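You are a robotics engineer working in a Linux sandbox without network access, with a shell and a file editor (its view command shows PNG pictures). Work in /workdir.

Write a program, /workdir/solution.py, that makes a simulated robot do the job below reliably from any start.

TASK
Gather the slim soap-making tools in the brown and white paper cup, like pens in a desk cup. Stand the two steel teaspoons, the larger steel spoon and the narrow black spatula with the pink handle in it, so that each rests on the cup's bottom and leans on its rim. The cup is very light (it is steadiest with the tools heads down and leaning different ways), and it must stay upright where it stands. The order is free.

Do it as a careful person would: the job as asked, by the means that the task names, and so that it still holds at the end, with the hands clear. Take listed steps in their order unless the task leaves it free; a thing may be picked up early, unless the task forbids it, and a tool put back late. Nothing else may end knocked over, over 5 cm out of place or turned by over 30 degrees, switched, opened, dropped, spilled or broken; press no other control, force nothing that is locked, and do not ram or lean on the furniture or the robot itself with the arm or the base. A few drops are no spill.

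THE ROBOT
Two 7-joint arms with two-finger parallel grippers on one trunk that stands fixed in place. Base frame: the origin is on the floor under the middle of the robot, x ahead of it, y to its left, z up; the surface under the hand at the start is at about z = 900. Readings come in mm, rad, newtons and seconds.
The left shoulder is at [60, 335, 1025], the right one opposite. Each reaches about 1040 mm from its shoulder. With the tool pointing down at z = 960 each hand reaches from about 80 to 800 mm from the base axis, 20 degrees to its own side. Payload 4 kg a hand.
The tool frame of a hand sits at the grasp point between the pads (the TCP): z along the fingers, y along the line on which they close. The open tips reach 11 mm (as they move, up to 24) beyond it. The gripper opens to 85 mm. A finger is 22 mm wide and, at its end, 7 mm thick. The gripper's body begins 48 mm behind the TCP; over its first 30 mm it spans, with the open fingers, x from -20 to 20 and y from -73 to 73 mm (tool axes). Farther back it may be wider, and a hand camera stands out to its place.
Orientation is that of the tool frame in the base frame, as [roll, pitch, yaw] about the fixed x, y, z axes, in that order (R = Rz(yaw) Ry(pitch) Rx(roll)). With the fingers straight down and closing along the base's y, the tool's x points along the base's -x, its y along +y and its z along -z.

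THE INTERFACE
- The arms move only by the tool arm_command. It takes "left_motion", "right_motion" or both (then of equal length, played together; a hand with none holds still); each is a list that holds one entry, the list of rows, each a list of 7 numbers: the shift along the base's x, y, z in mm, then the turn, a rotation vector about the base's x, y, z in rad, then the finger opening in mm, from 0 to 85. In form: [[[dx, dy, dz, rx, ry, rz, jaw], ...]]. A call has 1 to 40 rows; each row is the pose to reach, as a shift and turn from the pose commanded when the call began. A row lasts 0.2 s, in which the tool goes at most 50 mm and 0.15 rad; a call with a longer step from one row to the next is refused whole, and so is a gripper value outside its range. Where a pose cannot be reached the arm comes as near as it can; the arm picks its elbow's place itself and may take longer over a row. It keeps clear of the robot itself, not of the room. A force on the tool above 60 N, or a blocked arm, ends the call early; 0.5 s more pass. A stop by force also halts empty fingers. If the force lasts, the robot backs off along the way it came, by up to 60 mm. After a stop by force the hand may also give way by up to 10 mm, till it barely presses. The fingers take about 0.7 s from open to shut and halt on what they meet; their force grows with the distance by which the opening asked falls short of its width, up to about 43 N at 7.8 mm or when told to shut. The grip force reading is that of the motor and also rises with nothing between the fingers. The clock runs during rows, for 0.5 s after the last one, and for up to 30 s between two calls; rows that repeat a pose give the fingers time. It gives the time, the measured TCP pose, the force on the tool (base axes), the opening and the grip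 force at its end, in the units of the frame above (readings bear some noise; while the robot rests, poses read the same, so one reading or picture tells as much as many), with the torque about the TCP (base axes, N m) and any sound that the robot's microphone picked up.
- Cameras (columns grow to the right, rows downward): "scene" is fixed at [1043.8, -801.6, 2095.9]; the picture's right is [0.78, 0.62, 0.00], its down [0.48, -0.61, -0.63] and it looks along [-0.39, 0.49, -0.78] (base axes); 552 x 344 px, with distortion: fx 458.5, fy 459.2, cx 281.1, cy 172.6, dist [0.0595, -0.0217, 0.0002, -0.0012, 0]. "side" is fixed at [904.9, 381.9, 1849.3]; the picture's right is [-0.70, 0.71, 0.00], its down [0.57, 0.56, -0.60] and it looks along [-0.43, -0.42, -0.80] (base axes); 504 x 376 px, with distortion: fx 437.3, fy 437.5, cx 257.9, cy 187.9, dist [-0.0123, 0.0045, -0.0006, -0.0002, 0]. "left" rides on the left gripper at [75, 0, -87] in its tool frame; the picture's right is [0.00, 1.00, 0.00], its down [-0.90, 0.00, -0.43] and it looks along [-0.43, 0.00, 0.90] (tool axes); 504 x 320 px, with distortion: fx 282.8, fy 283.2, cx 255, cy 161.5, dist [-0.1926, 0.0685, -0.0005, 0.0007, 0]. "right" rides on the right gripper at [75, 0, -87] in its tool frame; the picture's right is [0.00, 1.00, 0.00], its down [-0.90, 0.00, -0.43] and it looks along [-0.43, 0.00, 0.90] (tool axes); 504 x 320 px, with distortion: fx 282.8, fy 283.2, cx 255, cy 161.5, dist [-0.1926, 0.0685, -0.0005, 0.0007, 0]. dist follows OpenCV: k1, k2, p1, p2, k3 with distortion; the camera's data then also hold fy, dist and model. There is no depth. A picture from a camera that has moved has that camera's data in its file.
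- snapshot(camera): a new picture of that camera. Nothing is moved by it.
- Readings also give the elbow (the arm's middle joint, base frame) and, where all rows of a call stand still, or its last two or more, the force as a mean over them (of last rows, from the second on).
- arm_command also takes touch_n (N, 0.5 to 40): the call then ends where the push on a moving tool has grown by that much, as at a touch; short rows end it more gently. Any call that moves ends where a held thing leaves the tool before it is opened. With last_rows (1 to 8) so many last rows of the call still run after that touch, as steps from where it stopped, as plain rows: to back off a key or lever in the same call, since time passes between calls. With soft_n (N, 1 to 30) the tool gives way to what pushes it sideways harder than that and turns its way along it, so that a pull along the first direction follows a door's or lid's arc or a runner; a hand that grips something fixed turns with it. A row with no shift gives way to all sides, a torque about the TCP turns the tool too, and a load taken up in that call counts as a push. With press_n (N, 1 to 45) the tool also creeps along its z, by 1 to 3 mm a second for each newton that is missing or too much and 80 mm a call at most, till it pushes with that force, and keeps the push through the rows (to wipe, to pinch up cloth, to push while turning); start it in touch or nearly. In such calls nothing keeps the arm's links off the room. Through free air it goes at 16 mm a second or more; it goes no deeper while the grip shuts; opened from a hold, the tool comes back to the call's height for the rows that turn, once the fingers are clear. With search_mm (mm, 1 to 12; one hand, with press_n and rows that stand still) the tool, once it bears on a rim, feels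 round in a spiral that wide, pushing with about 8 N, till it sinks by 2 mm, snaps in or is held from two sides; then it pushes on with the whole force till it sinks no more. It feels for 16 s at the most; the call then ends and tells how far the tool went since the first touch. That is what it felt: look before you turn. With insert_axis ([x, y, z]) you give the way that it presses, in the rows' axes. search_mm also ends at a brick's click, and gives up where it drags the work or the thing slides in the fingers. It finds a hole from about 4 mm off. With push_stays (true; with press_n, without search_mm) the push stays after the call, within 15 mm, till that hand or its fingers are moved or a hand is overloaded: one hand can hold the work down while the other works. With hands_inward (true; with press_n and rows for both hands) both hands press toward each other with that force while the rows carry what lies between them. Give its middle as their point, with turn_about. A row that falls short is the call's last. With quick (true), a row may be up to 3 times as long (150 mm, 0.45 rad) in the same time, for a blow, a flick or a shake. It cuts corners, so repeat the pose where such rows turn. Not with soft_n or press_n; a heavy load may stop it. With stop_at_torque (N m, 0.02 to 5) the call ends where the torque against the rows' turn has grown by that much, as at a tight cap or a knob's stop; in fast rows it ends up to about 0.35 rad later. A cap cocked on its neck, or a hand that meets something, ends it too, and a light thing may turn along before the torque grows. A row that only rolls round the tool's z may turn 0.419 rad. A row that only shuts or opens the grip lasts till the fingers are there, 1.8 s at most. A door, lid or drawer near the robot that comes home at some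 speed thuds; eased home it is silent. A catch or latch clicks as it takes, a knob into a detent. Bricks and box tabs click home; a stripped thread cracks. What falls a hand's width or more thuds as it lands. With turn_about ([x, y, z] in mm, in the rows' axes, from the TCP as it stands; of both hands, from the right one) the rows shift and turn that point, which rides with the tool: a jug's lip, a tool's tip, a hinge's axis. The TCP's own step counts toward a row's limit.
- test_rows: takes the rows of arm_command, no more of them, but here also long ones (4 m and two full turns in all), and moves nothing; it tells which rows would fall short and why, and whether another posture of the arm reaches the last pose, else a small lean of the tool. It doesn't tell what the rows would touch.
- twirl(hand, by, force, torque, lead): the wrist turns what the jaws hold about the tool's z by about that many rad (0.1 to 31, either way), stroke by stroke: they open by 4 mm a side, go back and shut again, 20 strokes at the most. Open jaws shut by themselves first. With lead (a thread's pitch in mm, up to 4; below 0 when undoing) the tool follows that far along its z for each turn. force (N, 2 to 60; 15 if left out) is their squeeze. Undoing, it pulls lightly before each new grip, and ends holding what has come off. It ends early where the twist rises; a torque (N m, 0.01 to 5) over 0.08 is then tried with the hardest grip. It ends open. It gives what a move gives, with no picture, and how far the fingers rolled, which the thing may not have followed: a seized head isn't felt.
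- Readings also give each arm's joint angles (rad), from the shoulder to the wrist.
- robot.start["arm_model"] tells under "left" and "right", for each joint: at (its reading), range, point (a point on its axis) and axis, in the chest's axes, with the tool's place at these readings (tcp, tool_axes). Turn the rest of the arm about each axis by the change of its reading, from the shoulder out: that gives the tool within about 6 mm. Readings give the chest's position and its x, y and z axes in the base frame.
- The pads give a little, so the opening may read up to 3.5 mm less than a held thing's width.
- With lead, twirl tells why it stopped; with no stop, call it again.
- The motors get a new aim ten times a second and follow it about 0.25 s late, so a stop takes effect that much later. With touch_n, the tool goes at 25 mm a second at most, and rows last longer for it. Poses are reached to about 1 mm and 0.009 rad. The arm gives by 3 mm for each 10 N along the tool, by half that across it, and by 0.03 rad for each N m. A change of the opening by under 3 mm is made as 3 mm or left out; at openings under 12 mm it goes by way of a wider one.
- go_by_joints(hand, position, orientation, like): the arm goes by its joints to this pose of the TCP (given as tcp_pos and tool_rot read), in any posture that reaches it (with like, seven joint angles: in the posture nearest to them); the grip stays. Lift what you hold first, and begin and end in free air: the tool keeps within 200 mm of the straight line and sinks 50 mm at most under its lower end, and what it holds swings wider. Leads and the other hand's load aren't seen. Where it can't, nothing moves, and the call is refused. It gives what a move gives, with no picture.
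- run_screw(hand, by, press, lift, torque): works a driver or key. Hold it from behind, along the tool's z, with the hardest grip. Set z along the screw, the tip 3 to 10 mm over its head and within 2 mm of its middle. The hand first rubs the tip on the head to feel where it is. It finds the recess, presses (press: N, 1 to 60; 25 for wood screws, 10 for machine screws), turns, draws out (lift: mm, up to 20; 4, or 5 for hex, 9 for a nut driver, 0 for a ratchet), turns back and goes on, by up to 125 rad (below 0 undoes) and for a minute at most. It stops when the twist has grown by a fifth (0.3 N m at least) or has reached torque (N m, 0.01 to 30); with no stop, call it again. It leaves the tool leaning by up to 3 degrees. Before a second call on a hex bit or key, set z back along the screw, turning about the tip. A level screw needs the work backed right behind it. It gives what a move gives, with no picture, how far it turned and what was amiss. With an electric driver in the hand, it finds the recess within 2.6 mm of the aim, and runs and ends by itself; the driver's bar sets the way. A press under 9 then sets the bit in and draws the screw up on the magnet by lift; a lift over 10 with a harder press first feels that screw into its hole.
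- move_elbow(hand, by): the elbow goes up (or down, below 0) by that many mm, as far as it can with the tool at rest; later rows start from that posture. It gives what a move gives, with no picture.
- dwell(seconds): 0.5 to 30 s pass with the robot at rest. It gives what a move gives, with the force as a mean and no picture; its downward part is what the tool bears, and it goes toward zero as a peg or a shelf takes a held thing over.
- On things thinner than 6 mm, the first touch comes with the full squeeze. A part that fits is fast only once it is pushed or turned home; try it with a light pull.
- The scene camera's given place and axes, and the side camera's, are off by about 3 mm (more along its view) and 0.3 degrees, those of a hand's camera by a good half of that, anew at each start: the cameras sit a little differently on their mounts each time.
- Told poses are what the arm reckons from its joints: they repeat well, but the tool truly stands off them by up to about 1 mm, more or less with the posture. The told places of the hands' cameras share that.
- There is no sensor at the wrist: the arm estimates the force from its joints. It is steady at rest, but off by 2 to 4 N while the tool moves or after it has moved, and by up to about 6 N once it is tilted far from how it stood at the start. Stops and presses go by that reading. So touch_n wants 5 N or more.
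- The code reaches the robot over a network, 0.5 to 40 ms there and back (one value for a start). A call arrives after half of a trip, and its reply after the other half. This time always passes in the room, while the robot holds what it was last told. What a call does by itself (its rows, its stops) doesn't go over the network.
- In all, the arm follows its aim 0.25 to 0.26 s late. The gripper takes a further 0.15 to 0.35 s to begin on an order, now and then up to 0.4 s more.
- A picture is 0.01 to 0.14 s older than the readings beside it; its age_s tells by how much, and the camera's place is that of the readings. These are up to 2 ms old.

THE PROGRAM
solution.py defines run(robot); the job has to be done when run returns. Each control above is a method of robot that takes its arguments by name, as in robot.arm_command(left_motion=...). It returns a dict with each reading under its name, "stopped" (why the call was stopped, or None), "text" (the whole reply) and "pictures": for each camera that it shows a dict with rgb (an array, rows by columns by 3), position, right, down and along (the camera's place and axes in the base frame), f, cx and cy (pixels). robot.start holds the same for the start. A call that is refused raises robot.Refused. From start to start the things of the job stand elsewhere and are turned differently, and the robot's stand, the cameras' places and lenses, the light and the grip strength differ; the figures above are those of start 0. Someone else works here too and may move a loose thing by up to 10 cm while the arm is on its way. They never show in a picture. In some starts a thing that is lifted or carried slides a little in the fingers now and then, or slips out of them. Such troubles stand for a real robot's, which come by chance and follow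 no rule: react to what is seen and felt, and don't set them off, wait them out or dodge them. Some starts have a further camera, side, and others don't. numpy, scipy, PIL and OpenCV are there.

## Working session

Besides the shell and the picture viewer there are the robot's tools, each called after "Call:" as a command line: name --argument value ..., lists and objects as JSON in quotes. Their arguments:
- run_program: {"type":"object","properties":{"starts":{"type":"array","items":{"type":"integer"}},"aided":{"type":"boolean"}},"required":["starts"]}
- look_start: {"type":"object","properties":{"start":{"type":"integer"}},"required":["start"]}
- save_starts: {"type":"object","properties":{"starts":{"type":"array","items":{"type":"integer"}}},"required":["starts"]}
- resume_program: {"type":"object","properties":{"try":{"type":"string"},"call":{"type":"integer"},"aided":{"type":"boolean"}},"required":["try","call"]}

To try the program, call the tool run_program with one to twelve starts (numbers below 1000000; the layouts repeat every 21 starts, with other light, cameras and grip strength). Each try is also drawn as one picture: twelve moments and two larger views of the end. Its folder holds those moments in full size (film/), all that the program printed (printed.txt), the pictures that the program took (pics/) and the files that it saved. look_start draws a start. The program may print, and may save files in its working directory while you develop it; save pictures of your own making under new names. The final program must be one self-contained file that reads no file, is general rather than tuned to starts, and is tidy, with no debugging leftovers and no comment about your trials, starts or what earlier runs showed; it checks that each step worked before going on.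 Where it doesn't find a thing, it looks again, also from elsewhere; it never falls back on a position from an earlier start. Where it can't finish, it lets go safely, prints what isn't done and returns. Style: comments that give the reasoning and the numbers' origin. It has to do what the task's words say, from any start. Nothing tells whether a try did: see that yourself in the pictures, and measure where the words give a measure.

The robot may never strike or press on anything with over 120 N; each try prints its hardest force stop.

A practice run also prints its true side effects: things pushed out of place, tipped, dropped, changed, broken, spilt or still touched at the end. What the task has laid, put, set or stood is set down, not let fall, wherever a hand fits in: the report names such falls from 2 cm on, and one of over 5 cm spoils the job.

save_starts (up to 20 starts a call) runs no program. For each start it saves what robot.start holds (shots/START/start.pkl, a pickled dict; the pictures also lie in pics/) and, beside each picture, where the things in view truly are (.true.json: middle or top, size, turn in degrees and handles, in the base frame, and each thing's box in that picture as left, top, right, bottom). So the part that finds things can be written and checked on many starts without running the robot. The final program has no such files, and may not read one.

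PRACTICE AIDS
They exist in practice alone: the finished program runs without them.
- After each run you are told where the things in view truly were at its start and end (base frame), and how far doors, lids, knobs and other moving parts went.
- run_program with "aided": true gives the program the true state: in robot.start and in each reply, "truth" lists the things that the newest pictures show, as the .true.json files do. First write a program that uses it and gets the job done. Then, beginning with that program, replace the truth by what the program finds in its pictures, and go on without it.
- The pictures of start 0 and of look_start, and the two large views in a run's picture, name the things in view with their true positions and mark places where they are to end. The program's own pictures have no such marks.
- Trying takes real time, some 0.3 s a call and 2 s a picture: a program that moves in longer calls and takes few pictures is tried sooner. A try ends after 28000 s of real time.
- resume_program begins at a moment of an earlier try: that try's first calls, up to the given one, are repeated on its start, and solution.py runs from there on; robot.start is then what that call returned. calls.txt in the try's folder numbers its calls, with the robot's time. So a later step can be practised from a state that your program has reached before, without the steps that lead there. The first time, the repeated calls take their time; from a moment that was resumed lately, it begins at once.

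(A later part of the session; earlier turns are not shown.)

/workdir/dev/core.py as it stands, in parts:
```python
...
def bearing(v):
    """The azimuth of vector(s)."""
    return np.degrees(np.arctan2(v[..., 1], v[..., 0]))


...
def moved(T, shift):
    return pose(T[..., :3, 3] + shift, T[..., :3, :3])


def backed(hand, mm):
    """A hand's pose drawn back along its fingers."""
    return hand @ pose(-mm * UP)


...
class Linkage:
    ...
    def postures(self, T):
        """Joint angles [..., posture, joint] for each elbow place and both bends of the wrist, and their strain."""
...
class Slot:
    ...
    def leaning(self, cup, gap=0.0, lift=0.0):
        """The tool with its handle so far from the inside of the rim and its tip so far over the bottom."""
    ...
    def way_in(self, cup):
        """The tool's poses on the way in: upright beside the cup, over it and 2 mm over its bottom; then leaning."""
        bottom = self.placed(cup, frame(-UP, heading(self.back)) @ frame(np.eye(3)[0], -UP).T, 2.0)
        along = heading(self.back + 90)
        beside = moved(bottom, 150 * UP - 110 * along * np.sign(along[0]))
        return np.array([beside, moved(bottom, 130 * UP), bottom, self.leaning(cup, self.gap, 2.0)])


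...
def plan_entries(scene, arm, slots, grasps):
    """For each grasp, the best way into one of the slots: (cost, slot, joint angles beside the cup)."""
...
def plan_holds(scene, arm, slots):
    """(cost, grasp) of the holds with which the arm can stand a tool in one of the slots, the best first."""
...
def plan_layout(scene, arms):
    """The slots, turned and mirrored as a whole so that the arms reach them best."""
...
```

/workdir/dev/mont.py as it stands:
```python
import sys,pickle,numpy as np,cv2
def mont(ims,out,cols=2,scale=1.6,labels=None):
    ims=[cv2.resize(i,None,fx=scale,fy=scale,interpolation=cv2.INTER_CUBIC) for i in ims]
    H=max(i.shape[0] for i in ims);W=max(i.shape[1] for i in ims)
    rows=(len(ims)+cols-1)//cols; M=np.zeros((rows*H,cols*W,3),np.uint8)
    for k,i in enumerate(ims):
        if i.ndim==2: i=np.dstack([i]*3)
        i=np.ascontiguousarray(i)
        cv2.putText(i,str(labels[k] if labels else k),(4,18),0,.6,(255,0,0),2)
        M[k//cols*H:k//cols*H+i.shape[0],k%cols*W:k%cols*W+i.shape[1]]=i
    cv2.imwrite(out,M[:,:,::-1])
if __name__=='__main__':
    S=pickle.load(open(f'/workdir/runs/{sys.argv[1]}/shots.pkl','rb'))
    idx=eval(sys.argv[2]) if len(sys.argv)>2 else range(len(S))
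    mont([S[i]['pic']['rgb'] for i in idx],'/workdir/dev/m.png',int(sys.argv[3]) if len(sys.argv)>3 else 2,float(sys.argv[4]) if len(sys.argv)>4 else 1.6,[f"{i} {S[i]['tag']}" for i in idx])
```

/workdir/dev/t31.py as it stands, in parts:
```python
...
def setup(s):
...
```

```bash
cd /workdir; cp solution.py dev/final_028.py; cat > solution.py <<'EOF'
def run(robot):
    s = robot.start
    print(s['text'][:1500])
    for c in ('left', 'right'):
        robot.snapshot(camera=c)
EOF
cat dev/build.sh dev/final.sh; cat dev/t31.py; cat dev/z_dev.py; cat dev/a_shapes.py
```

```text
cd /workdir/dev; cat a_shapes.py b_vision.py c_arm.py d_plan.py e_job.py > core.py; cat core.py z_dev.py > ../solution.py
cd /workdir/dev; cat a_shapes.py b_vision.py c_arm.py d_plan.py e_job.py > core.py; grep -v "self\.debug(" core.py > ../solution.py
# offline planning dry run on all layouts, with true places and the clutter map of a run where there is one
from data import *
import sys,json
class R: pass
def setup(s):
    r=R(); r.start=load(s); job=Job(r); sc=job.scene; T={}
    for f in glob.glob(f'/workdir/shots/{s}/pics/*.true.json'):
        d=json.load(open(f)); d=d if isinstance(d,list) else d.get('things',d)
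        for t in d: T[t['name']]=t
    sc.cup=np.array(T['used paper cup']['centre'][:2],float)
    for tool,n in zip(sc.tools,KIND): tool.spot=tspot(T[n]); tool.seen=True
    p=sorted(glob.glob(f'/workdir/runs/*_start{s}/scene.pkl'))
    if p: d=pickle.load(open(p[-1],'rb')); sc.gap,sc.edge=d['gap'],d['edge']
    else: sc.map_clutter([View(r.start['pictures'][c]) for c in('scene','side')])
    return job,bool(p)
def put(arm,T,q): arm.pose,arm.joints=T,q
def park(arm):
    side=np.sign(arm.linkage.shoulder[1]); homes=pose([370,470*side,1200],pointing(np.arange(0,360,30.0),0)); q,st=arm.linkage.postures(homes)
    i,k=np.unravel_index((st+.3*np.abs(q-arm.joints).sum(-1)).argmin(),st.shape); lack=plan_route(job.scene,arm,q[i,k])[0]; put(arm,homes[i],q[i,k]); return lack
if __name__=='__main__':
  for s in eval(sys.argv[1]):
    job,m=setup(s); sc=job.scene; t0=time.time(); lay=plan_layout(sc,job.arms); print(s,'map' if m else '',sc.cup,'backs',[int(x[0].back) for x in lay],'%.1fs'%(time.time()-t0))
    for a in job.arms: park(a)
    for slots in lay:
        t0=time.time(); holds={a:hold_cost(sc,a.other,slots) for a in job.arms}
        picks=[(*best_pick(sc,a,t),a,t) for t in sc.lying() if t.shape is slots[0].shape for a in job.arms]
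        c,g,A,tool=min(picks,key=lambda p:p[0]+holds[p[2]]); B=A.other; o=f'   {tool.shape.name[:4]} {A.side[0]} pick {c:.1f} (best {min(p[0] for p in picks):.1f}) t{np.degrees(np.arcsin(g[0,2])):.0f} c{np.sign(g[0,0]):.0f} hold {holds[A]:.1f}'
        if np.isfinite(c):
            L=[park(B)]; _,path,q=plan_pick(sc,A,tool,g,tool.spot); put(A,path[0],q); A.opening=6; A.take(tool,g,np.eye(4))
            c,M,gb,qa,qb=plan_meeting(sc,A,slots)
            if np.isfinite(c):
                o+=f' | meet {c:.1f} {M[:3,3].round()} az{bearing(M[:3,0]):.0f} p{np.degrees(np.arcsin(-M[2,0])):.0f} phi{bearing(gb[:3,2]):.0f}'
                L+=[plan_route(sc,A,qa)[0]]; put(A,M@g,qa); L+=[plan_route(sc,B,qb)[0]]; put(B,M@gb,qb); A.tool=None; B.opening=3; B.take(tool,gb,np.eye(4)); A.opening=26
                q,st=A.linkage.postures(backed(A.pose,60)); put(A,backed(A.pose,60),q[np.abs(q-A.joints).sum(-1).argmin()]); L+=[park(A)]
                c,slot,q=plan_entries(sc,B,slots,[gb])[0]; L+=[plan_route(sc,B,q)[0]]; put(B,slot.way_in(sc.cup)[0]@gb,q)
                c,look,q=plan_watch(sc,A,slot); d=apply(look,CAMERA_PLACE[None])[0]-np.r_[sc.cup,1012]
                o+=f' | eye {c:.1f} off{wrap(bearing(-d)-slot.back):.0f} e{np.degrees(np.arcsin(unit(d)[2])):.0f} d{np.linalg.norm(d):.0f}'; L+=[plan_route(sc,A,q)[0]]; put(A,look,q)
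                o+=' lack '+str([int(l) for l in L]) if max(L)>1 else ''
            A.tool=B.tool=None
        tool.stands=slots[0].leaning(sc.cup); tool.seen=False; print(o,'%.0fs'%(time.time()-t0),flush=True)


# ---- development hooks ----
import pickle, sys, time, traceback
def wrap(d): return (d + 180) % 360 - 180
np.set_printoptions(precision=1, suppress=True, linewidth=220)
_LOG = open('log.txt', 'w'); _SHOTS = []; _TRUTH = {}; _T = [0]; _W0 = time.time()
_NAMES = {'mica spoon': TEASPOON, 'teaspoon': TEASPOON, 'spoon': SPOON, 'silicone spatula': SPATULA}
def _log(*a): print('%6.1f' % _T[0], *[round(float(x), 2) if isinstance(x, (float, np.floating)) else x for x in a], file=_LOG, flush=True)
class _Spy:
    def __init__(s, r): s._r = r; s.start = r.start; s.Refused = r.Refused; s.st = r.start
    def __getattr__(s, n):
        f = getattr(s._r, n)
        def g(**kw):
            try: rep = f(**kw)
            except s._r.Refused as e: _log('REFUSED', n, e); raise
            if 'time' in rep and n != 'test_rows': _T[0] = rep['time']
            if 'left_tcp_pos' in rep: s.st = rep
            for t in rep.get('truth') or []: _TRUTH[t['name']] = t
            if n == 'snapshot':
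                c = kw['camera']; fr = sys._getframe(2)
                _SHOTS.append(dict(tag=fr.f_code.co_name, cam=c, t=_T[0], pic=rep['pictures'][c], truth=rep.get('truth'),
                                   st={k: v for k, v in s.st.items() if k not in ('pictures', 'text', 'truth', 'arm_model')}))
            if n == 'test_rows' and 'fall short' in rep['text']: _log('TEST', rep['text'][:300].replace('\n', ' '))
            if n != 'test_rows' and (rep.get('stopped') or 'short' in rep.get('text', '')): _log('STOP', n, (rep.get('stopped') or rep['text'][max(0, rep['text'].find('short') - 60):]).replace('\n', ' ')[:160])
            return rep
        return g
def _state(job):
    cup = _TRUTH.get('used paper cup')
    if not cup: return ''
    o = f"cup {cup['centre'][:2]} tilt {cup['tilt']}"
    for n in _NAMES:
        t = _TRUTH.get(n)
        if t and np.hypot(*np.subtract(t['centre'], cup['centre'])[:2]) < 75:
            d = np.subtract(t['centre'], [*cup['centre'][:2], 905]); o += f" | {n[:4]} r{np.hypot(*d[:2]):.0f} az{bearing(d):.0f} z{d[2]:.0f} foot{t['foot_top_z'][0]-905:.0f} t{t['tilt']}"
    return o
def _dbg(job, tag, *a):
    a = list(a); arm = next((x for x in a if isinstance(x, Arm)), None)
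    if arm:
        a = [x for x in a if x is not arm]; a += [arm.side, 'open', arm.opening]
        if tag == 'shut': arm.view()
        if tag in ('taken', 'down', 'leant'): arm.other.view()
        if tag == 'pre': job._pre = arm.grasp
        if tag != 'pre': _SHOTS[-1].update(tag=tag, holder=arm.side, grasp=arm.first_grasp, fitted=arm.grasp, shape=arm.tool.shape.name, mounts={x.side: x.mount for x in job.arms}, cup=job.scene.cup)
        if tag == 'pre': a = None
        else:
            for g in ([job._pre] if tag in ('held', 'over') else []) + [arm.grasp]:
                T = arm.pose @ np.linalg.inv(g); c = apply(T, np.array([[0, 0, {TEASPOON: 7, SPOON: 9.2, SPATULA: 4}[arm.tool.shape]]]))[0]
                ts = [_TRUTH[n] for n in _NAMES if _NAMES[n] is arm.tool.shape and n in _TRUTH]
                if ts:
                    t = min(ts, key=lambda t: np.linalg.norm(t['centre'] - c)); a += ['E', T[:3, :3].T @ (t['centre'] - c), 'tilt', t['tilt'] - np.degrees(np.arccos(T[2, 2]))]
    if a is None: return
    if tag == 'cup' and 'used paper cup' in _TRUTH: a += ['err', a[0] - _TRUTH['used paper cup']['centre'][:2]]
    if tag in ('down', 'leant', 'after'): a += ['@', _state(job)]
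    if tag == 'after': _SHOTS[-1].update(tag='after', mounts={x.side: x.mount for x in job.arms}, cup=job.scene.cup, stands=[(t.shape.name, t.stands) for t in job.scene.tools if t.stands is not None])
    if tag == 'rest':
        tool = a[0]; ts = [_TRUTH[n] for n in _NAMES if _NAMES[n] is tool.shape and n in _TRUTH]
        t = min(ts, key=lambda t: np.linalg.norm(t['centre'][:2] - tool.spot[:2])) if ts else None
        a = ['down' if tool.rest[2, 2] < 0 else 'up'] + (['true', t['tilt'], 'err', turn('z', -tool.spot[2])[:2, :2] @ (tool.spot[:2] - t['centre'][:2])] if t else [])
        _SHOTS[-1].update(tag='rest', shape=tool.shape.name, guess=tool.spot)
    if tag == 'fill': g = a[4]; a[4] = 'tilt %d cam %d' % (round(np.degrees(np.arcsin(g[0, 2]))), np.sign(g[0, 0]))
    if tag == 'meet': T, g = a[1:3]; a[1:] = [T[:3, 3].round(), 'az %d pitch %d phi %d' % (bearing(T[:3, 0]), round(np.degrees(np.arcsin(-T[2, 0]))), round(bearing(g[:3, 2])))]
    if tag == 'watch_from':
        d = apply(a[1], CAMERA_PLACE[None])[0] - np.r_[job.scene.cup, TABLE + CUP_HEIGHT]
        a[1:] = ['off %d elev %d far %d' % (wrap(bearing(-d) - a[2].back), np.degrees(np.arcsin(unit(d)[2])), np.linalg.norm(d))]
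    if tag == 'survey':
        sc = job.scene; a += ['cup', sc.cup, 'edge', sc.edge, [(t.shape.name[:3], None if t.spot is None else t.spot.round().tolist()) for t in sc.tools]]
        pickle.dump(dict(gap=sc.gap, cup=sc.cup, edge=sc.edge, spots=[t.spot for t in sc.tools]), open('scene.pkl', 'wb'))
    _log(tag, *a, '#%d' % (len(_SHOTS) - 1))
Job.debug = _dbg
_fit = fit_tool
def fit_tool(view, shape, rest, spot, spread=5.0):
    r = _fit(view, shape, rest, spot, spread)
    if sys._getframe(1).f_code.co_name == 'watch':
        ts = [np.array([*t['centre'][:2], t['yaw'] + 180 * (shape is SPATULA)]) for n, t in _TRUTH.items() if _NAMES.get(n) is shape]
        e = min((np.r_[turn('z', np.array(-t[2]))[:2, :2] @ (r[0] - t)[:2], wrap(r[0][2] - t[2])] for t in ts), key=lambda e: np.hypot(*e[:2])) if ts else None
        _SHOTS[-1].update(shape=shape.name, guess=spot); _log('  watch', r[0], 'q', r[1], 'err', e, '#%d' % (len(_SHOTS) - 1))
    return r
_run = run
def run(robot):
    spy = _Spy(robot)
    try: _run(spy)
    except Exception: _log(traceback.format_exc()); print(traceback.format_exc()[-600:])
    finally:
        _log('END real %.0f' % (time.time() - _W0), _state(None)); pickle.dump(_SHOTS, open('shots.pkl', 'wb'))
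"""Stand two teaspoons, a larger spoon and a spatula in a paper cup, heads down and leaning different ways.

The tools lie flat, so a hand can only take them by the edges of the handle, near their balance point. That hold
would end up inside the cup, and it lets the thin handle roll. So each tool changes hands: the other hand takes the
end of the handle by its faces and lowers it into the cup, while the first hand's camera looks on. The cup is too
light to be felt, so all that happens near it goes by sight, and each tool has a slot that the others leave free.

There is no depth: things are found by projecting their known outlines into the pictures. Lengths are in mm, angles
in degrees unless rad is said. Poses are 4 x 4 matrices; a grasp is the hand's pose in the frame of the held tool.
"""
import cv2
import numpy as np
from scipy import ndimage
from scipy.spatial import cKDTree
from scipy.spatial.transform import Rotation as Rot

UP = np.array([0.0, 0.0, 1.0])

# From the robot's description; the hand camera's place and its right, down and along are in the tool frame.
TABLE = 900.0
FULL_JAW = 85.0
TIP = 24.0  # how far the shut fingers reach beyond the TCP
CAMERA_PLACE = np.array([75.0, 0.0, -87.0])
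CAMERA_AXES = np.array([[0, 1, 0], [-0.902, 0, -0.431], [-0.431, 0, 0.902]])

PICK_JAW = 26  # the widest handle and 7 mm on each side: narrow enough to get down between neighbours
MEET_JAW = 66  # wide, as a hand camera can't tell how far a tool has sagged toward the fingers that come for it
EMPTY = 0.8  # an opening under this holds nothing: the thinnest part of a handle reads 2.7 mm
REGRASP_COST = 3.0  # of laying a tool down and taking it anew; an easy pick costs under 1, a tight one about 5
# The cup scores 0.7 to 1 from the side and less from above; the wooden mould, which has no bands, about 0.
CUP_SEEN, CUP_FITTED = 0.4, 0.5

# How far a held tool can shift along (mm) and turn about (degrees) its own x, y and z between the pads.
EDGE_PLAY = (2.5, 1.0, 0.7, 6, 1.5, 1.5)  # held by its edges it rolls
CURVED_PLAY = (2.5, 2.5, 1.2, 1, 1.5, 4)  # held by its faces it swings in the plane of the pads,
FLAT_PLAY = (4.0, 2.5, 0.5, 0.5, 0.5, 4)  # and flat faces keep it in that plane better than curved ones


# Geometry

def unit(v):
    return v / np.linalg.norm(v, axis=-1, keepdims=True)


def heading(azimuth):
    """Level unit vector(s) for an azimuth."""
    a = np.radians(azimuth)
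    return np.stack([np.cos(a), np.sin(a), 0 * a], -1)


def bearing(v):
    """The azimuth of vector(s)."""
    return np.degrees(np.arctan2(v[..., 1], v[..., 0]))


def pose(p, R=np.eye(3)):
    """Pose(s) from position(s) and rotation matrix or matrices."""
    p = np.asarray(p, float)
    T = np.zeros(np.broadcast_shapes(p.shape[:-1], R.shape[:-2]) + (4, 4))
    T[..., :3, :3], T[..., :3, 3], T[..., 3, 3] = R, p, 1
    return T


def spin(axis, rad):
    """Rotation matrix or matrices about 'x', 'y' or 'z'."""
    i, j, k = np.roll([1, 2, 0], -'xyz'.index(axis))
    R = np.zeros(np.shape(rad) + (3, 3))
    R[..., i, i] = R[..., j, j] = np.cos(rad)
    R[..., j, i], R[..., i, j], R[..., k, k] = np.sin(rad), -np.sin(rad), 1
    return R


def turn(axis, degrees):
    return spin(axis, np.radians(degrees))


def frame(a, b):
    """The rotation whose x points along a and whose y points toward b."""
    a = unit(a)
    b = unit(b - a * (a @ b))
    return np.c_[a, b, np.cross(a, b)]


def pointing(azimuth, tilt):
    """Fingers tilted from straight down toward an azimuth, with the camera on that side."""
    return turn('z', azimuth) @ turn('y', -tilt) @ turn('x', 180)


def flat(spot):
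    """Pose(s) of a thing that lies on the table at a spot: (x, y, azimuth)."""
    spot = np.asarray(spot, float)
    return pose(spot * [1, 1, 0] + TABLE * UP, turn('z', spot[..., 2]))


def apply(T, points):
    return points @ np.swapaxes(T[..., :3, :3], -1, -2) + T[..., None, :3, 3]


def moved(T, shift):
    return pose(T[..., :3, 3] + shift, T[..., :3, :3])


def backed(hand, mm):
    """A hand's pose drawn back along its fingers."""
    return hand @ pose(-mm * UP)


def apart(a, b):
    """Distance (mm) and angle (rad) between two poses."""
    return np.linalg.norm((b - a)[:3, 3]), Rot.from_matrix(b[:3, :3] @ a[:3, :3].T).magnitude()


def chain(waypoints, mm, rad):
    """Poses in steps of at most so many mm and rad along the straight ways between the waypoints, but the first."""
    legs = []
    for a, b in zip(waypoints, waypoints[1:]):
        n = int(max(np.divide(apart(a, b), (mm, rad)))) + 1
        shares = np.arange(1, n + 1)[:, None] / n
        swings = Rot.from_rotvec(shares * Rot.from_matrix(b[:3, :3] @ a[:3, :3].T).as_rotvec())
        legs.append(pose(a[:3, 3] + shares * (b - a)[:3, 3], swings.as_matrix() @ a[:3, :3]))
    return np.concatenate(legs)


def rod_distance(points, a, b, radius):
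    """How far points are from a round-ended rod between a and b."""
    share = ((points - a) @ (b - a) / ((b - a) @ (b - a))).clip(0, 1)
    return np.linalg.norm(points - a - share[..., None] * (b - a), axis=-1) - radius


def box(x, y, z, step=14):
    """Points on the faces of a box with the given spans."""
    ticks = [np.linspace(a, b, int((b - a) / step) + 2) for a, b in (x, y, z)]
    grid = np.stack(np.meshgrid(*ticks, indexing='ij'), -1)
    face = np.ones(grid.shape[:3], bool)
    face[1:-1, 1:-1, 1:-1] = False
    return grid[face]


def table_grid(step):
    """Points on the table, as far as the arms reach and a little beyond."""
    x, y = np.meshgrid(np.arange(150, 1250, step), np.arange(-850, 850, step), indexing='ij')
    return np.stack([x, y, 0 * x + TABLE], -1).astype(float)


# The shapes of the things, measured in close pictures of the hand cameras

class Shape:
    """A kind of tool as it lies face up: x toward its head, z up, the origin on the table under its middle.

    profile: rows of x, half the width there and the height of that edge, from the handle's end to the head's tip
    neck, balance: the x at which the head begins, and the x of the centre of mass
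    width, thick: the opening on the handle's edges at the balance point, and on its faces at the end
    hold: where the pads take the handle's end: the distance from that end, the height and the handle's slope
    over: how far the finger tips reach beyond the handle's middle line in that hold
    hook: for each row, how much farther back it lies on the left side, where the head is lopsided
    slim: the outline's width in the air, as a share of that on the table
    face_down: the pose in which it lies when turned over, if that looks different
    """

    def __init__(self, name, profile, *, neck, balance, width, thick, hold, over, hook=0.0, slim=1.0, face_down=None):
        self.name, self.neck, self.balance, self.width, self.thick = name, neck, balance, width, thick
        self.over, self.slim = over, slim
        self.x, self.half, self.top = profile.T
        self.end, self.tip = self.x[0], self.x[-1]
        self.head = (self.neck + self.tip) / 2
        self.hold = pose([self.end + hold[0], 0, hold[1]], turn('y', hold[2]))
        self.rests = [np.eye(4)] + ([] if face_down is None else [face_down])

        ring = np.vstack([np.c_[self.x - hook, self.half, self.top], profile[::-1] * [1, -1, 1]])
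        length = np.r_[0, np.cumsum(np.linalg.norm(np.diff(ring, axis=0), axis=1))]
        stations = np.linspace(1, length[-1] - 1, 140)
        behind, self.outline, ahead = [np.stack([np.interp(stations + step, length, c) for c in ring.T], -1)
                                       for step in (-1, 0, 1)]
        self.outward = unit(np.cross(UP, ahead - behind))
        # Only the few points that face lengthwise fix a long thing's place along itself, so they count more.
        self.weight = 1 + 3 * np.abs(self.outward[:, 0])

    def across(self, x, share, beyond=0.0):
        """Points at stations x, at a share of the half width and so many mm beyond that."""
        y = np.interp(x, self.x, self.half) * share + beyond
        return np.c_[x, y, np.interp(x, self.x, self.top)]

    def rods(self, T):
        """Handle and head at a pose, each as a rod: (end, end, radius)."""
        head = self.half.max()
        a, b, c, d = apply(T, self.across([self.end + 4, self.neck, self.neck + head, self.tip - head], 0))
        return [(a, b, self.half[2] + 2), (c, d, head)]


def spoon(name, scale, **handle):
    """Both kinds of spoon have one form, 140 mm long at scale 1. Turned over, it rests on its tip and its end."""
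    profile = np.array([(-69.5, 0, 2), (-68.5, 3, 2), (-65, 4.2, 2), (-52, 4.1, 1.5), (-42, 3.8, 3), (-30, 3.2, 5.5),
                        (-15, 2.6, 8.7), (0, 2, 11.5), (15, 1.9, 13.5), (23, 2.1, 13), (25.5, 3.2, 12), (28, 6.8, 11),
                        (32, 10.7, 11), (38, 13.45, 11), (45, 14.4, 11), (52, 13.6, 11), (60, 11, 11), (66, 7, 10.5),
                        (69.5, 3, 10.5), (70.3, 0, 10.5)])
    return Shape(name, scale * profile, neck=25 * scale, balance=5 * scale,
                 face_down=pose(14.4 * scale * UP, turn('y', 3.5) @ turn('x', 180)), **handle)


# The holds lie near enough to the handles' ends for the pads to stay above the rim of the cup.
TEASPOON = spoon('teaspoon', 1.0, width=6.2, thick=3.5, hold=(11, 1.4, 0.2), over=8)
SPOON = spoon('larger spoon', 1.35, width=6.6, thick=3.7, hold=(22, 1.6, -3.3), over=12)
SPATULA = Shape('spatula', np.array([(-117.5, 0, 5), (-116, 4.8, 5), (-111, 8.2, 5), (47.5, 5.5, 5), (51, 14, 3),
                                     (53.5, 16.8, 4), (110, 16.8, 4), (115.5, 15, 4), (117.5, 10.5, 4), (117.6, 0, 4)]),
                neck=47.5, balance=20, width=12.5, thick=8, hold=(32, 4, 0), over=14,
                hook=(0, 0, 0, -0.5, 8.5, 8.5, 0, 0, 0, 0), slim=0.915)

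CUP_HEIGHT, CUP_FLOOR = 112.0, 5.0  # of its rim and of its inner bottom, over the table
CUP_FOOT, CUP_RIM = 30.7, 43.2  # outer radii
CUP_BANDS = ((23, 41), (70, 88))  # the heights between which it is brown


def cup_wall(azimuth, height):
    """Points on the cup's outside, from the middle of its foot."""
    height = np.asarray(height, float)[..., None]
    return heading(azimuth) * (CUP_FOOT + (CUP_RIM - CUP_FOOT) * height / CUP_HEIGHT) + height * UP


def finger_boxes(opening):
    """One finger and its linkage as boxes in the tool frame. The tip draws back by 13 mm as it opens."""
    g = opening / 2
    tip = TIP - 13 * (opening / FULL_JAW) ** 2
    parts = [((-11, 11), (g, g + 7), (tip - 38, tip)), ((-11, 11), (g + 7, g + 14), (tip - 38, tip - 7)),
             ((-19, 19), (g * 0.6, g + 20), (-50, tip - 37))]
    for t in np.linspace(0, 1, 5):
        y, z = (1 - t) * (g + 30) + t * (62 + g / 4), (1 - t) * (tip - 44) - t * 62
        parts.append(((-14, 14), (y - 18, y), (z - 12, z)))
    return parts


def hand_points(opening, step=40):
    """Points on the fingers, the gripper's body, the wrist, and the camera with its bracket, in the tool frame."""
    finger = np.vstack([box(*part, step) for part in finger_boxes(opening)])
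    wrist = [heading(np.arange(0, 360, 36.0)) * 44 + z * UP for z in range(-95, -340, -35)]
    return np.vstack([finger, finger * [1, -1, 1], box((-19, 19), (-42, 42), (-92, -48), 45), *wrist,
                      box((64, 100), (-20, 20), (-118, -82), 25), box((44, 80), (-20, 20), (-170, -130), 45),
                      box((-55, -28), (-18, 18), (-120, -78), 45)])
```

Call:
resume_program --try "028_start120" --call 227

```text
start 120: the program ran to its end; ended at 432 s after 2 calls; force stops 0; side effects: used cup tipped; used cup was pushed out of place; picture: runs/029_start120/film.png
truly, at the start (base frame, mm): mica spoon middle [663.0, 96.0, 907.0], turned 115.0 degrees; used cup top [869.0, -118.0, 905.0], turned -112.0 degrees; teaspoon middle [409.0, 124.0, 907.0], turned -159.0 degrees; spoon middle [434.0, -398.0, 909.0], turned 120.0 degrees; silicone spatula middle [568.0, -345.0, 904.0], turned -101.0 degrees; used paper cup middle [869.0, -118.0, 956.0], turned -112.0 degrees; digital scale tare button middle [644.0, 380.0, 919.0], slid to -0.0 (shut 0.0, open 2.0); digital scale middle [730.0, 435.0, 909.0], turned -90.0 degrees
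truly, at the end (base frame, mm): mica spoon middle [867.0, -134.0, 911.0], turned -68.0 degrees; used cup top [896.0, -212.0, 930.0], turned -9.0 degrees; teaspoon middle [873.0, -126.0, 913.0], turned -64.0 degrees; spoon middle [851.0, -124.0, 911.0], turned -63.0 degrees; silicone spatula middle [686.0, -123.0, 904.0], turned -162.0 degrees; used paper cup middle [879.0, -165.0, 936.0], turned -9.0 degrees; large measuring jug middle [901.0, -359.0, 967.0], turned -67.0 degrees; fragrance bottle cap middle [898.0, 88.0, 1069.0], turned -90.0 degrees; batter bowl middle [801.0, -543.0, 965.0], turned 80.0 degrees; fragrance bottle middle [898.0, 88.0, 987.0], turned -90.0 degrees; nozzle cap middle [654.0, -632.0, 1061.0], turned -70.0 degrees; titanium dioxide bottle middle [654.0, -632.0, 975.0], turned -70.0 degrees; brown batter jug middle [1112.0, -445.0, 943.0], turned -46.0 degrees
truly, parts that move: digital scale tare button slides from 0 (shut) to 2 (open) mm: -0 at the start, -0 to -0 on the way, -0 at the end; timer dial turns from 0 (shut) to 355 (open) degrees: 0 at the start, 0 to 0 on the way, 0 at the end
time: 431.8
left_tcp_pos: [753.2, -136.6, 1200.3]
left_tool_rot: [-0.126, -1.284, 2.897]
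left_force: [0.6, 3.8, -2.6]
left_moment: [-0.51, 0.16, -0.85]
left_opening: 16.0
left_gripper_force: 0.0
left_joint angles: [1.23, 1.749, 2.189, 1.468, -2.93, 0.518, 0.909]
left_elbow: [211.9, -54.0, 945.0]
right_tcp_pos: [743.6, -270.8, 1119.1]
right_tool_rot: [-2.29, -1.054, -0.124]
right_force: [1.0, 1.7, -0.1]
right_moment: [0.08, -0.01, -0.09]
right_opening: 84.8
right_gripper_force: 0.0
right_joint angles: [-0.318, 0.579, -0.019, 1.515, 1.66, -1.0, -1.555]
right_elbow: [277.0, -406.9, 1377.1]
left joints allow a turn about the tool's z of: [3.142, -4.189]
the left forearm leant on something, up to 16 N
chest position: [-0.0, 0.0, 1024.7]
chest axes: [[1.0, 0.0, 0.0], [0.0, 1.0, 0.0], [0.0, 0.0, 1.0]]
hardest press of base, trunk or arm so far: 138 N
stops so far: 2
```

```bash
cd /workdir; cp dev/final_028.py solution.py; md5sum solution.py; ls runs/029_start120 runs/029_start120/pics | head -30; tail -12 runs/029_start120/calls.txt; cat runs/028_start120/printed.txt; grep -c . runs/028_start120/calls.txt; grep -v -E "s (arm_command|go_by_joints|snapshot|test_rows|dwell)$" runs/028_start120/calls.txt | head -20
```

```text
e9147b24b7ff76966e9472aae9674356  solution.py
runs/029_start120:
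calls.txt
film
film.png
pics
printed.txt
solution.py

runs/029_start120/pics:
266_left.json
266_left.png
267_right.json
267_right.png
218 416.0 s arm_command
219 416.1 s snapshot
220 416.1 s test_rows
221 417.7 s arm_command
222 417.7 s snapshot
223 423.9 s arm_command
224 425.6 s arm_command
225 428.6 s arm_command
226 429.6 s arm_command
227 431.8 s arm_command
228 431.9 s snapshot
229 431.9 s snapshot
the teaspoon slipped out of the fingers
the left arm fell short of a pose by 30 mm and 0.04 rad
233
```

View /workdir/runs/029_start120/film.png

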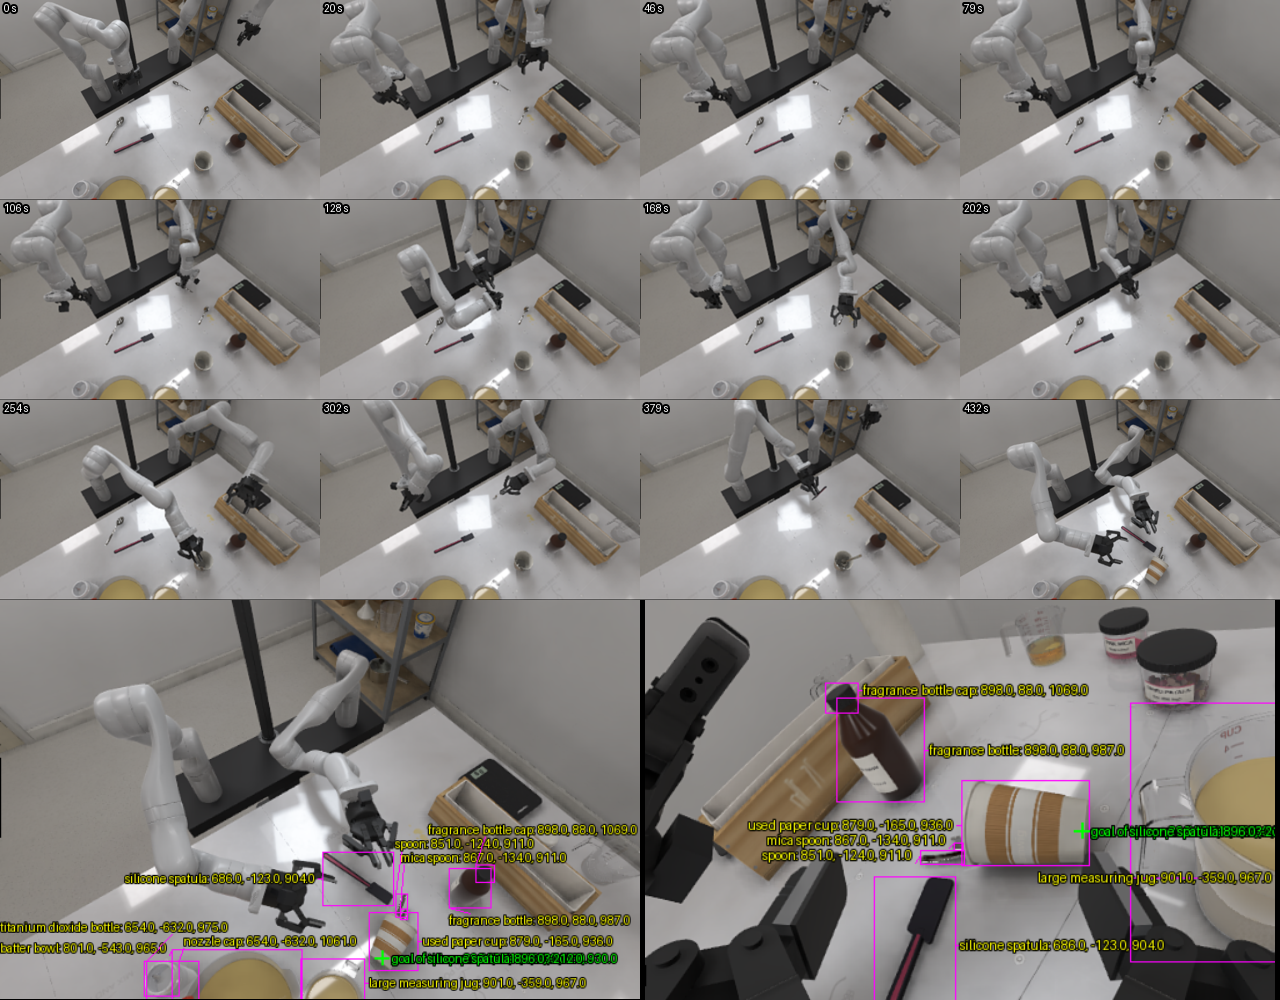

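```bash
cd /workdir; ls runs/028_start120/film; diff <(awk '{print $1,$2,$4}' runs/028_start120/calls.txt) <(awk '{print $1,$2,$4}' runs/029_start120/calls.txt) | head -20; cat dev/lp.py; python3 dev/lp.py 028_start120 245 275 2>&1 | tail -20
```

```text
00_0s.png
01_25s.png
02_46s.png
03_79s.png
04_106s.png
05_128s.png
06_168s.png
07_202s.png
08_254s.png
09_322s.png
10_379s.png
11_453s.png
169,233c169,229
< 169 310.8 arm_command
< 170 316.5 go_by_joints
< 171 321.6 go_by_joints
< 172 323.3 arm_command
< 173 323.3 snapshot
< 174 323.4 test_rows
< 175 325.2 arm_command
< 176 325.2 snapshot
< 177 331.3 arm_command
< 178 332.8 arm_command
< 179 334.9 arm_command
< 180 336.5 arm_command
< 181 338.4 arm_command
< 182 339.6 arm_command
< 183 339.6 snapshot
< 184 344.2 go_by_joints
< 185 348.5 go_by_joints
< 186 353.0 go_by_joints
< 187 357.5 go_by_joints
import glob,json,numpy as np,sys
fs=sorted(glob.glob(f'/workdir/runs/{sys.argv[1]}/pics/*.json')); o=[]
for f in fs:
    j=json.load(open(f)); n=f.split('/')[-1][:-5]
    if int(sys.argv[2])<=int(n[:3])<=int(sys.argv[3]): o.append(n[:5]+str(np.round(j['position']).astype(int).tolist()).replace(', ',','))
print(' '.join(o))
257_r[721,-335,1216] 260_r[721,-335,1216] 267_s[918,-401,1888] 268_s[981,429,1888]
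```

View /workdir/runs/028_start120/film.png

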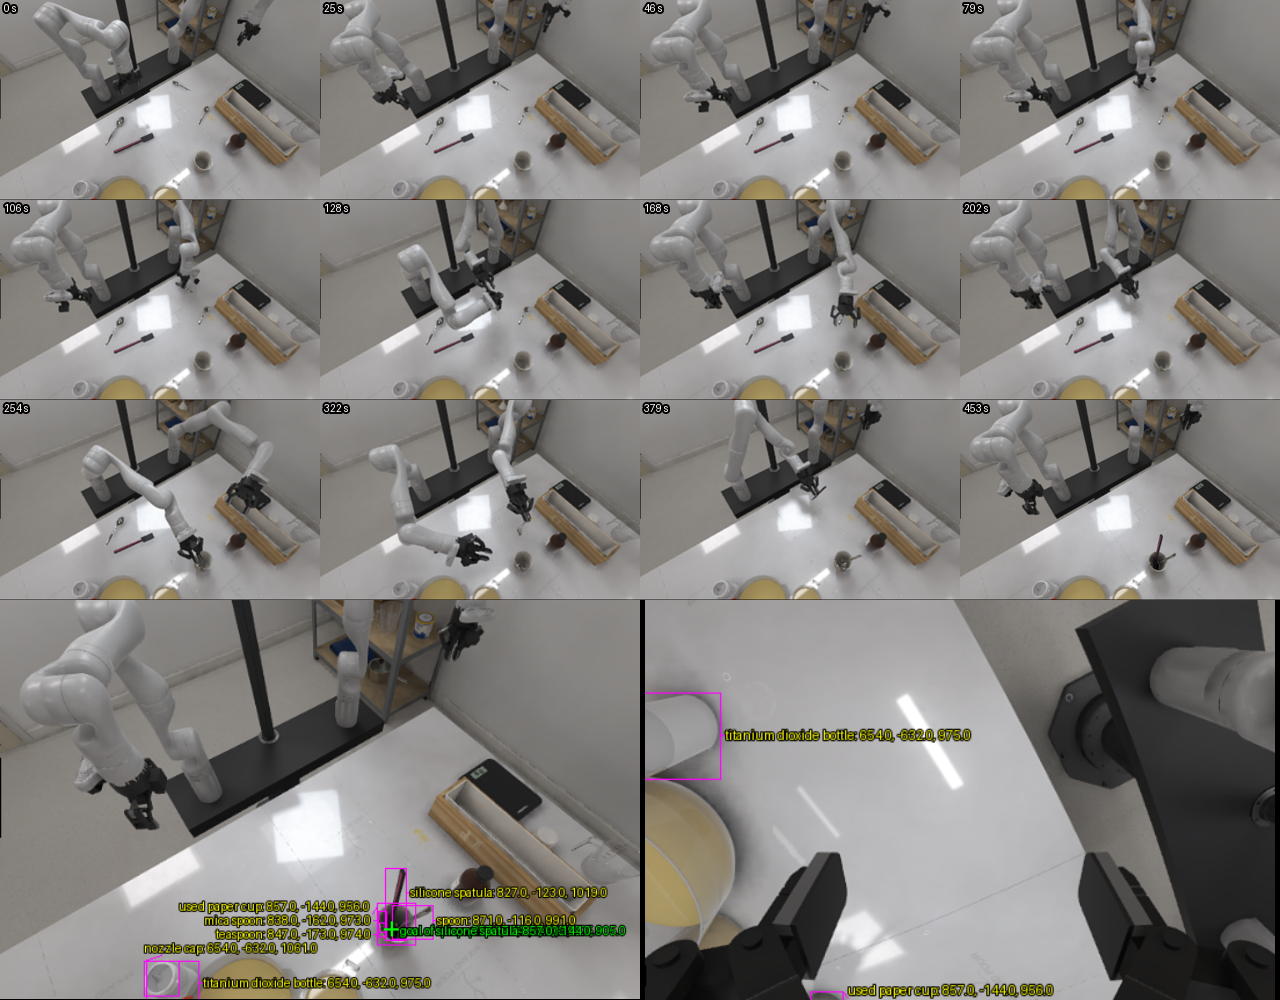

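```bash
cd /workdir/dev; cat data.py | head -30; cat > t46.py <<'EOF'
# how near the arm is to its limits on the way in and on the way out of the cup
from t31 import *
np.set_printoptions(precision=2, suppress=True, linewidth=200)
for s in eval(sys.argv[1]):
    job,m=setup(s); sc=job.scene; lay=plan_layout(sc,job.arms); print(s,sc.cup)
    for slots in lay:
        for B in job.arms:
            hs=plan_holds(sc,B,slots)
            if not hs: print('  ',slots[0].shape.name[:4],B.side,'none'); continue
            c,g=hs[0]; c2,slot,q=plan_entries(sc,B,slots,[g])[0]
            way=slot.way_in(sc.cup); sh=slot.shape; up=-way[-1][:3,0]
            hands=way@g; off=moved(hands[-1],(sh.hold[0,3]-sh.end+28)*up); path=np.array([*hands,off,backed(off,70)])
            Q,st=B.linkage.postures(path); k=np.abs(Q[0]-q).sum(-1).argmin()
            print('  ',sh.name[:4],B.side,'cost %.1f'%c,'phi %d'%bearing(g[:3,2]),'q4',Q[:,k,3],'q6',Q[:,k,5],'strain',st[:,k])
        [t for t in sc.tools if t.shape is slots[0].shape and t.stands is None][0].stands=slots[0].leaning(sc.cup)
EOF
sh build.sh; cp final_028.py ../solution.py; python3 t46.py "[15]"
```

```text
import glob,os,pickle,numpy as np,time,warnings
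from common import load,truth,shots
from mont import mont
exec(open('/workdir/dev/core.py').read())
def wrap(d): return (d + 180) % 360 - 180
Job.debug=lambda *a: None
np.set_printoptions(precision=2,suppress=True,linewidth=200)
def hand_of(st,h): return pose(st[h+'_tcp_pos'],Rot.from_euler('xyz',st[h+'_tool_rot']).as_matrix())
_c={}
def cal(s,h):
    if (s,h) not in _c:
        st=load(s); _c[s,h]=fit_mount(st['pictures'][h],hand_of(st,h),st[h+'_opening'])
    return _c[s,h]
KIND={'mica spoon':TEASPOON,'teaspoon':TEASPOON,'spoon':SPOON,'silicone spatula':SPATULA}
def tspot(t): return np.array([*t['centre'][:2],t['yaw']+180*(t['name']=='silicone spatula')],float)
def views(pat,tags=None,c=1):
    for run in sorted(glob.glob('/workdir/runs/'+pat)):
        if not os.path.exists(run+'/shots.pkl'): continue
        s=int(run.split('start')[1])
        for sh in shots(os.path.basename(run)):
            if 'mounts' in sh:
                for h,m in sh['mounts'].items(): _c[s,h]=m
                break
        for i,sh in enumerate(shots(os.path.basename(run))):
            h=sh['cam']
            if tags and sh['tag'] not in tags: continue
            fing=[(hand_of(sh['st'],a),sh['st'][a+'_opening']) for a in ('left','right') if a==h or sh['tag'] in('held','over','after')]
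            v=View(sh['pic'],hand_of(sh['st'],h),cal(s,h) if c else CAMERA_PLACE,fing) if h in('left','right') else View(sh['pic'])
            yield os.path.basename(run),i,s,sh,v
def draw(v,items,k=2,rgb=None):
15 [ 869. -118.]
   teas left cost 3.4 phi 75 q4 [1.38 0.94 1.12 1.14 1.1  1.38] q6 [-0.58 -0.47 -0.52 -0.48 -0.44 -0.54] strain [0.02 0.02 0.02 0.02 0.02 0.02]
   teas right cost 3.3 phi 75 q4 [1.34 1.06 1.23 1.17 1.12 1.3 ] q6 [-0.91 -0.78 -0.79 -0.81 -0.8  -0.89] strain [0.01 0.03 0.   0.   0.   0.  ]
   teas left none
   teas right cost 0.2 phi 55 q4 [1.37 0.98 1.27 1.26 1.19 1.35] q6 [0.72 0.73 0.52 0.4  0.46 0.48] strain [0.09 0.09 0.09 0.09 0.09 0.09]
   larg left none
   larg right cost 0.4 phi -65 q4 [1.2  0.85 1.14 0.81 0.61 0.81] q6 [0.82 0.78 0.62 0.84 0.94 0.98] strain [0.   0.   0.   0.   0.07 0.  ]
   spat left none
   spat right cost 0.4 phi -65 q4 [1.18 0.8  1.14 1.6  1.59 1.77] q6 [0.75 0.74 0.52 0.85 0.8  0.9 ] strain [0.   0.   0.   0.18 0.15 0.13]
```

```bash
cd /workdir/dev; sh build.sh; tail -3 ../solution.py | cut -c1-100
```

```text
    except Exception: _log(traceback.format_exc()); print(traceback.format_exc()[-600:])
    finally:
        _log('END real %.0f' % (time.time() - _W0), _state(None)); pickle.dump(_SHOTS, open('shots.p
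```

Call:
run_program --starts '[120,15,36,57]' --aided true

```text
start 120: the program ran to its end; ended at 783 s after 449 calls; force stops 0; side effects: none; picture: runs/030_start120/film.png
truly, at the start (base frame, mm): mica spoon middle [663.0, 96.0, 907.0], turned 115.0 degrees; used cup top [869.0, -118.0, 905.0], turned -112.0 degrees; teaspoon middle [409.0, 124.0, 907.0], turned -159.0 degrees; spoon middle [434.0, -398.0, 909.0], turned 120.0 degrees; silicone spatula middle [568.0, -345.0, 904.0], turned -101.0 degrees; used paper cup middle [869.0, -118.0, 956.0], turned -112.0 degrees; digital scale tare button middle [644.0, 380.0, 919.0], slid to -0.0 (shut 0.0, open 2.0); digital scale middle [730.0, 435.0, 909.0], turned -90.0 degrees
truly, at the end (base frame, mm): mica spoon middle [869.0, -145.0, 972.0], turned 107.0 degrees; used cup top [871.0, -120.0, 905.0], turned -111.0 degrees; teaspoon middle [892.0, -140.0, 973.0], turned 172.0 degrees; spoon middle [886.0, -87.0, 996.0], turned -119.0 degrees; silicone spatula middle [838.0, -106.0, 1018.0], turned 164.0 degrees; used paper cup middle [871.0, -120.0, 956.0], turned -111.0 degrees; nozzle cap middle [654.0, -632.0, 1061.0], turned -70.0 degrees; titanium dioxide bottle middle [654.0, -632.0, 975.0], turned -70.0 degrees; digital scale tare button middle [644.0, 380.0, 919.0], slid to -0.0 (shut 0.0, open 2.0)
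truly, parts that move: digital scale tare button slides from 0 (shut) to 2 (open) mm: -0 at the start, -0 to -0 on the way, -0 at the end; timer dial turns from 0 (shut) to 355 (open) degrees: 0 at the start, 0 to 0 on the way, 0 at the end
the teaspoon slipped out of the fingers
the teaspoon slipped out of the fingers
the teaspoon is no longer where it was
the teaspoon slipped out of the fingers
the teaspoon slipped out of the fingers
the teaspoon slipped out of the fingers
the larger spoon slipped out of the fingers
the larger spoon is not held by its faces

start 15: the program ran to its end; ended at 527 s after 288 calls; force stops 0; side effects: none; picture: runs/030_start15/film.png
truly, at the start (base frame, mm): mica spoon middle [663.0, 96.0, 907.0], turned 115.0 degrees; used cup top [869.0, -118.0, 905.0], turned -112.0 degrees; teaspoon middle [409.0, 124.0, 907.0], turned -159.0 degrees; spoon middle [434.0, -398.0, 909.0], turned 120.0 degrees; silicone spatula middle [568.0, -345.0, 904.0], turned -101.0 degrees; used paper cup middle [869.0, -118.0, 956.0], turned -112.0 degrees; digital scale tare button middle [644.0, 380.0, 919.0], slid to -0.0 (shut 0.0, open 2.0); digital scale middle [730.0, 435.0, 909.0], turned -90.0 degrees
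truly, at the end (base frame, mm): mica spoon middle [866.0, -144.0, 972.0], turned 109.0 degrees; used cup top [869.0, -117.0, 905.0], turned -111.0 degrees; teaspoon middle [889.0, -138.0, 973.0], turned 175.0 degrees; spoon middle [855.0, -84.0, 995.0], turned -49.0 degrees; silicone spatula middle [837.0, -102.0, 1016.0], turned 162.0 degrees; used paper cup middle [869.0, -117.0, 956.0], turned -111.0 degrees; nozzle cap middle [654.0, -632.0, 1061.0], turned -70.0 degrees; titanium dioxide bottle middle [654.0, -632.0, 975.0], turned -70.0 degrees; digital scale tare button middle [644.0, 380.0, 919.0], slid to -0.0 (shut 0.0, open 2.0)
truly, parts that move: digital scale tare button slides from 0 (shut) to 2 (open) mm: -0 at the start, -0 to -0 on the way, -0 at the end; timer dial turns from 0 (shut) to 355 (open) degrees: 0 at the start, 0 to 0 on the way, 0 at the end
the larger spoon slipped out of the fingers
the larger spoon slipped out of the fingers

start 36: the program ran to its end; ended at 415 s after 234 calls; force stops 0; side effects: none; picture: runs/030_start36/film.png
truly, at the start (base frame, mm): mica spoon middle [663.0, 96.0, 907.0], turned 115.0 degrees; used cup top [869.0, -118.0, 905.0], turned -112.0 degrees; teaspoon middle [409.0, 124.0, 907.0], turned -159.0 degrees; spoon middle [434.0, -398.0, 909.0], turned 120.0 degrees; silicone spatula middle [568.0, -345.0, 904.0], turned -101.0 degrees; used paper cup middle [869.0, -118.0, 956.0], turned -112.0 degrees; fragrance bottle cap middle [898.0, 88.0, 1069.0], turned -90.0 degrees; nozzle cap middle [654.0, -632.0, 1061.0], turned -70.0 degrees; fragrance bottle middle [898.0, 88.0, 987.0], turned -90.0 degrees; titanium dioxide bottle middle [654.0, -632.0, 975.0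], turned -70.0 degrees; digital scale tare button middle [644.0, 380.0, 919.0], slid to -0.0 (shut 0.0, open 2.0); loaf mould liner middle [875.0, 255.0, 968.0], turned -89.0 degrees; wooden mould box middle [875.0, 255.0, 956.0], turned -89.0 degrees
truly, at the end (base frame, mm): mica spoon middle [866.0, -144.0, 972.0], turned 110.0 degrees; teaspoon middle [890.0, -138.0, 973.0], turned 171.0 degrees; spoon middle [887.0, -87.0, 996.0], turned -128.0 degrees; silicone spatula middle [836.0, -106.0, 1018.0], turned 164.0 degrees; used paper cup middle [869.0, -118.0, 956.0], turned -112.0 degrees; nozzle cap middle [654.0, -632.0, 1061.0], turned -70.0 degrees; titanium dioxide bottle middle [654.0, -632.0, 975.0], turned -70.0 degrees; digital scale tare button middle [644.0, 380.0, 919.0], slid to -0.0 (shut 0.0, open 2.0)
truly, parts that move: digital scale tare button slides from 0 (shut) to 2 (open) mm: -0 at the start, -0 to -0 on the way, -0 at the end; timer dial turns from 0 (shut) to 355 (open) degrees: 0 at the start, 0 to 0 on the way, 0 at the end

start 57: the program ran to its end; ended at 428 s after 228 calls; force stops 0; side effects: none; picture: runs/030_start57/film.png
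truly, at the start (base frame, mm): mica spoon middle [663.0, 96.0, 907.0], turned 115.0 degrees; used cup top [869.0, -118.0, 905.0], turned -112.0 degrees; teaspoon middle [409.0, 124.0, 907.0], turned -159.0 degrees; spoon middle [434.0, -398.0, 909.0], turned 120.0 degrees; silicone spatula middle [568.0, -345.0, 904.0], turned -101.0 degrees; used paper cup middle [869.0, -118.0, 956.0], turned -112.0 degrees; digital scale tare button middle [644.0, 380.0, 919.0], slid to -0.0 (shut 0.0, open 2.0)
truly, at the end (base frame, mm): mica spoon middle [867.0, -143.0, 972.0], turned 106.0 degrees; teaspoon middle [877.0, -146.0, 973.0], turned 92.0 degrees; spoon middle [887.0, -86.0, 996.0], turned -125.0 degrees; silicone spatula middle [837.0, -104.0, 1018.0], turned 164.0 degrees; used paper cup middle [870.0, -118.0, 956.0], turned -112.0 degrees; nozzle cap middle [654.0, -632.0, 1061.0], turned -70.0 degrees; titanium dioxide bottle middle [654.0, -632.0, 975.0], turned -70.0 degrees
truly, parts that move: digital scale tare button slides from 0 (shut) to 2 (open) mm: -0 at the start, -0 to -0 on the way, -0 at the end; timer dial turns from 0 (shut) to 355 (open) degrees: 0 at the start, 0 to 0 on the way, 0 at the end
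```

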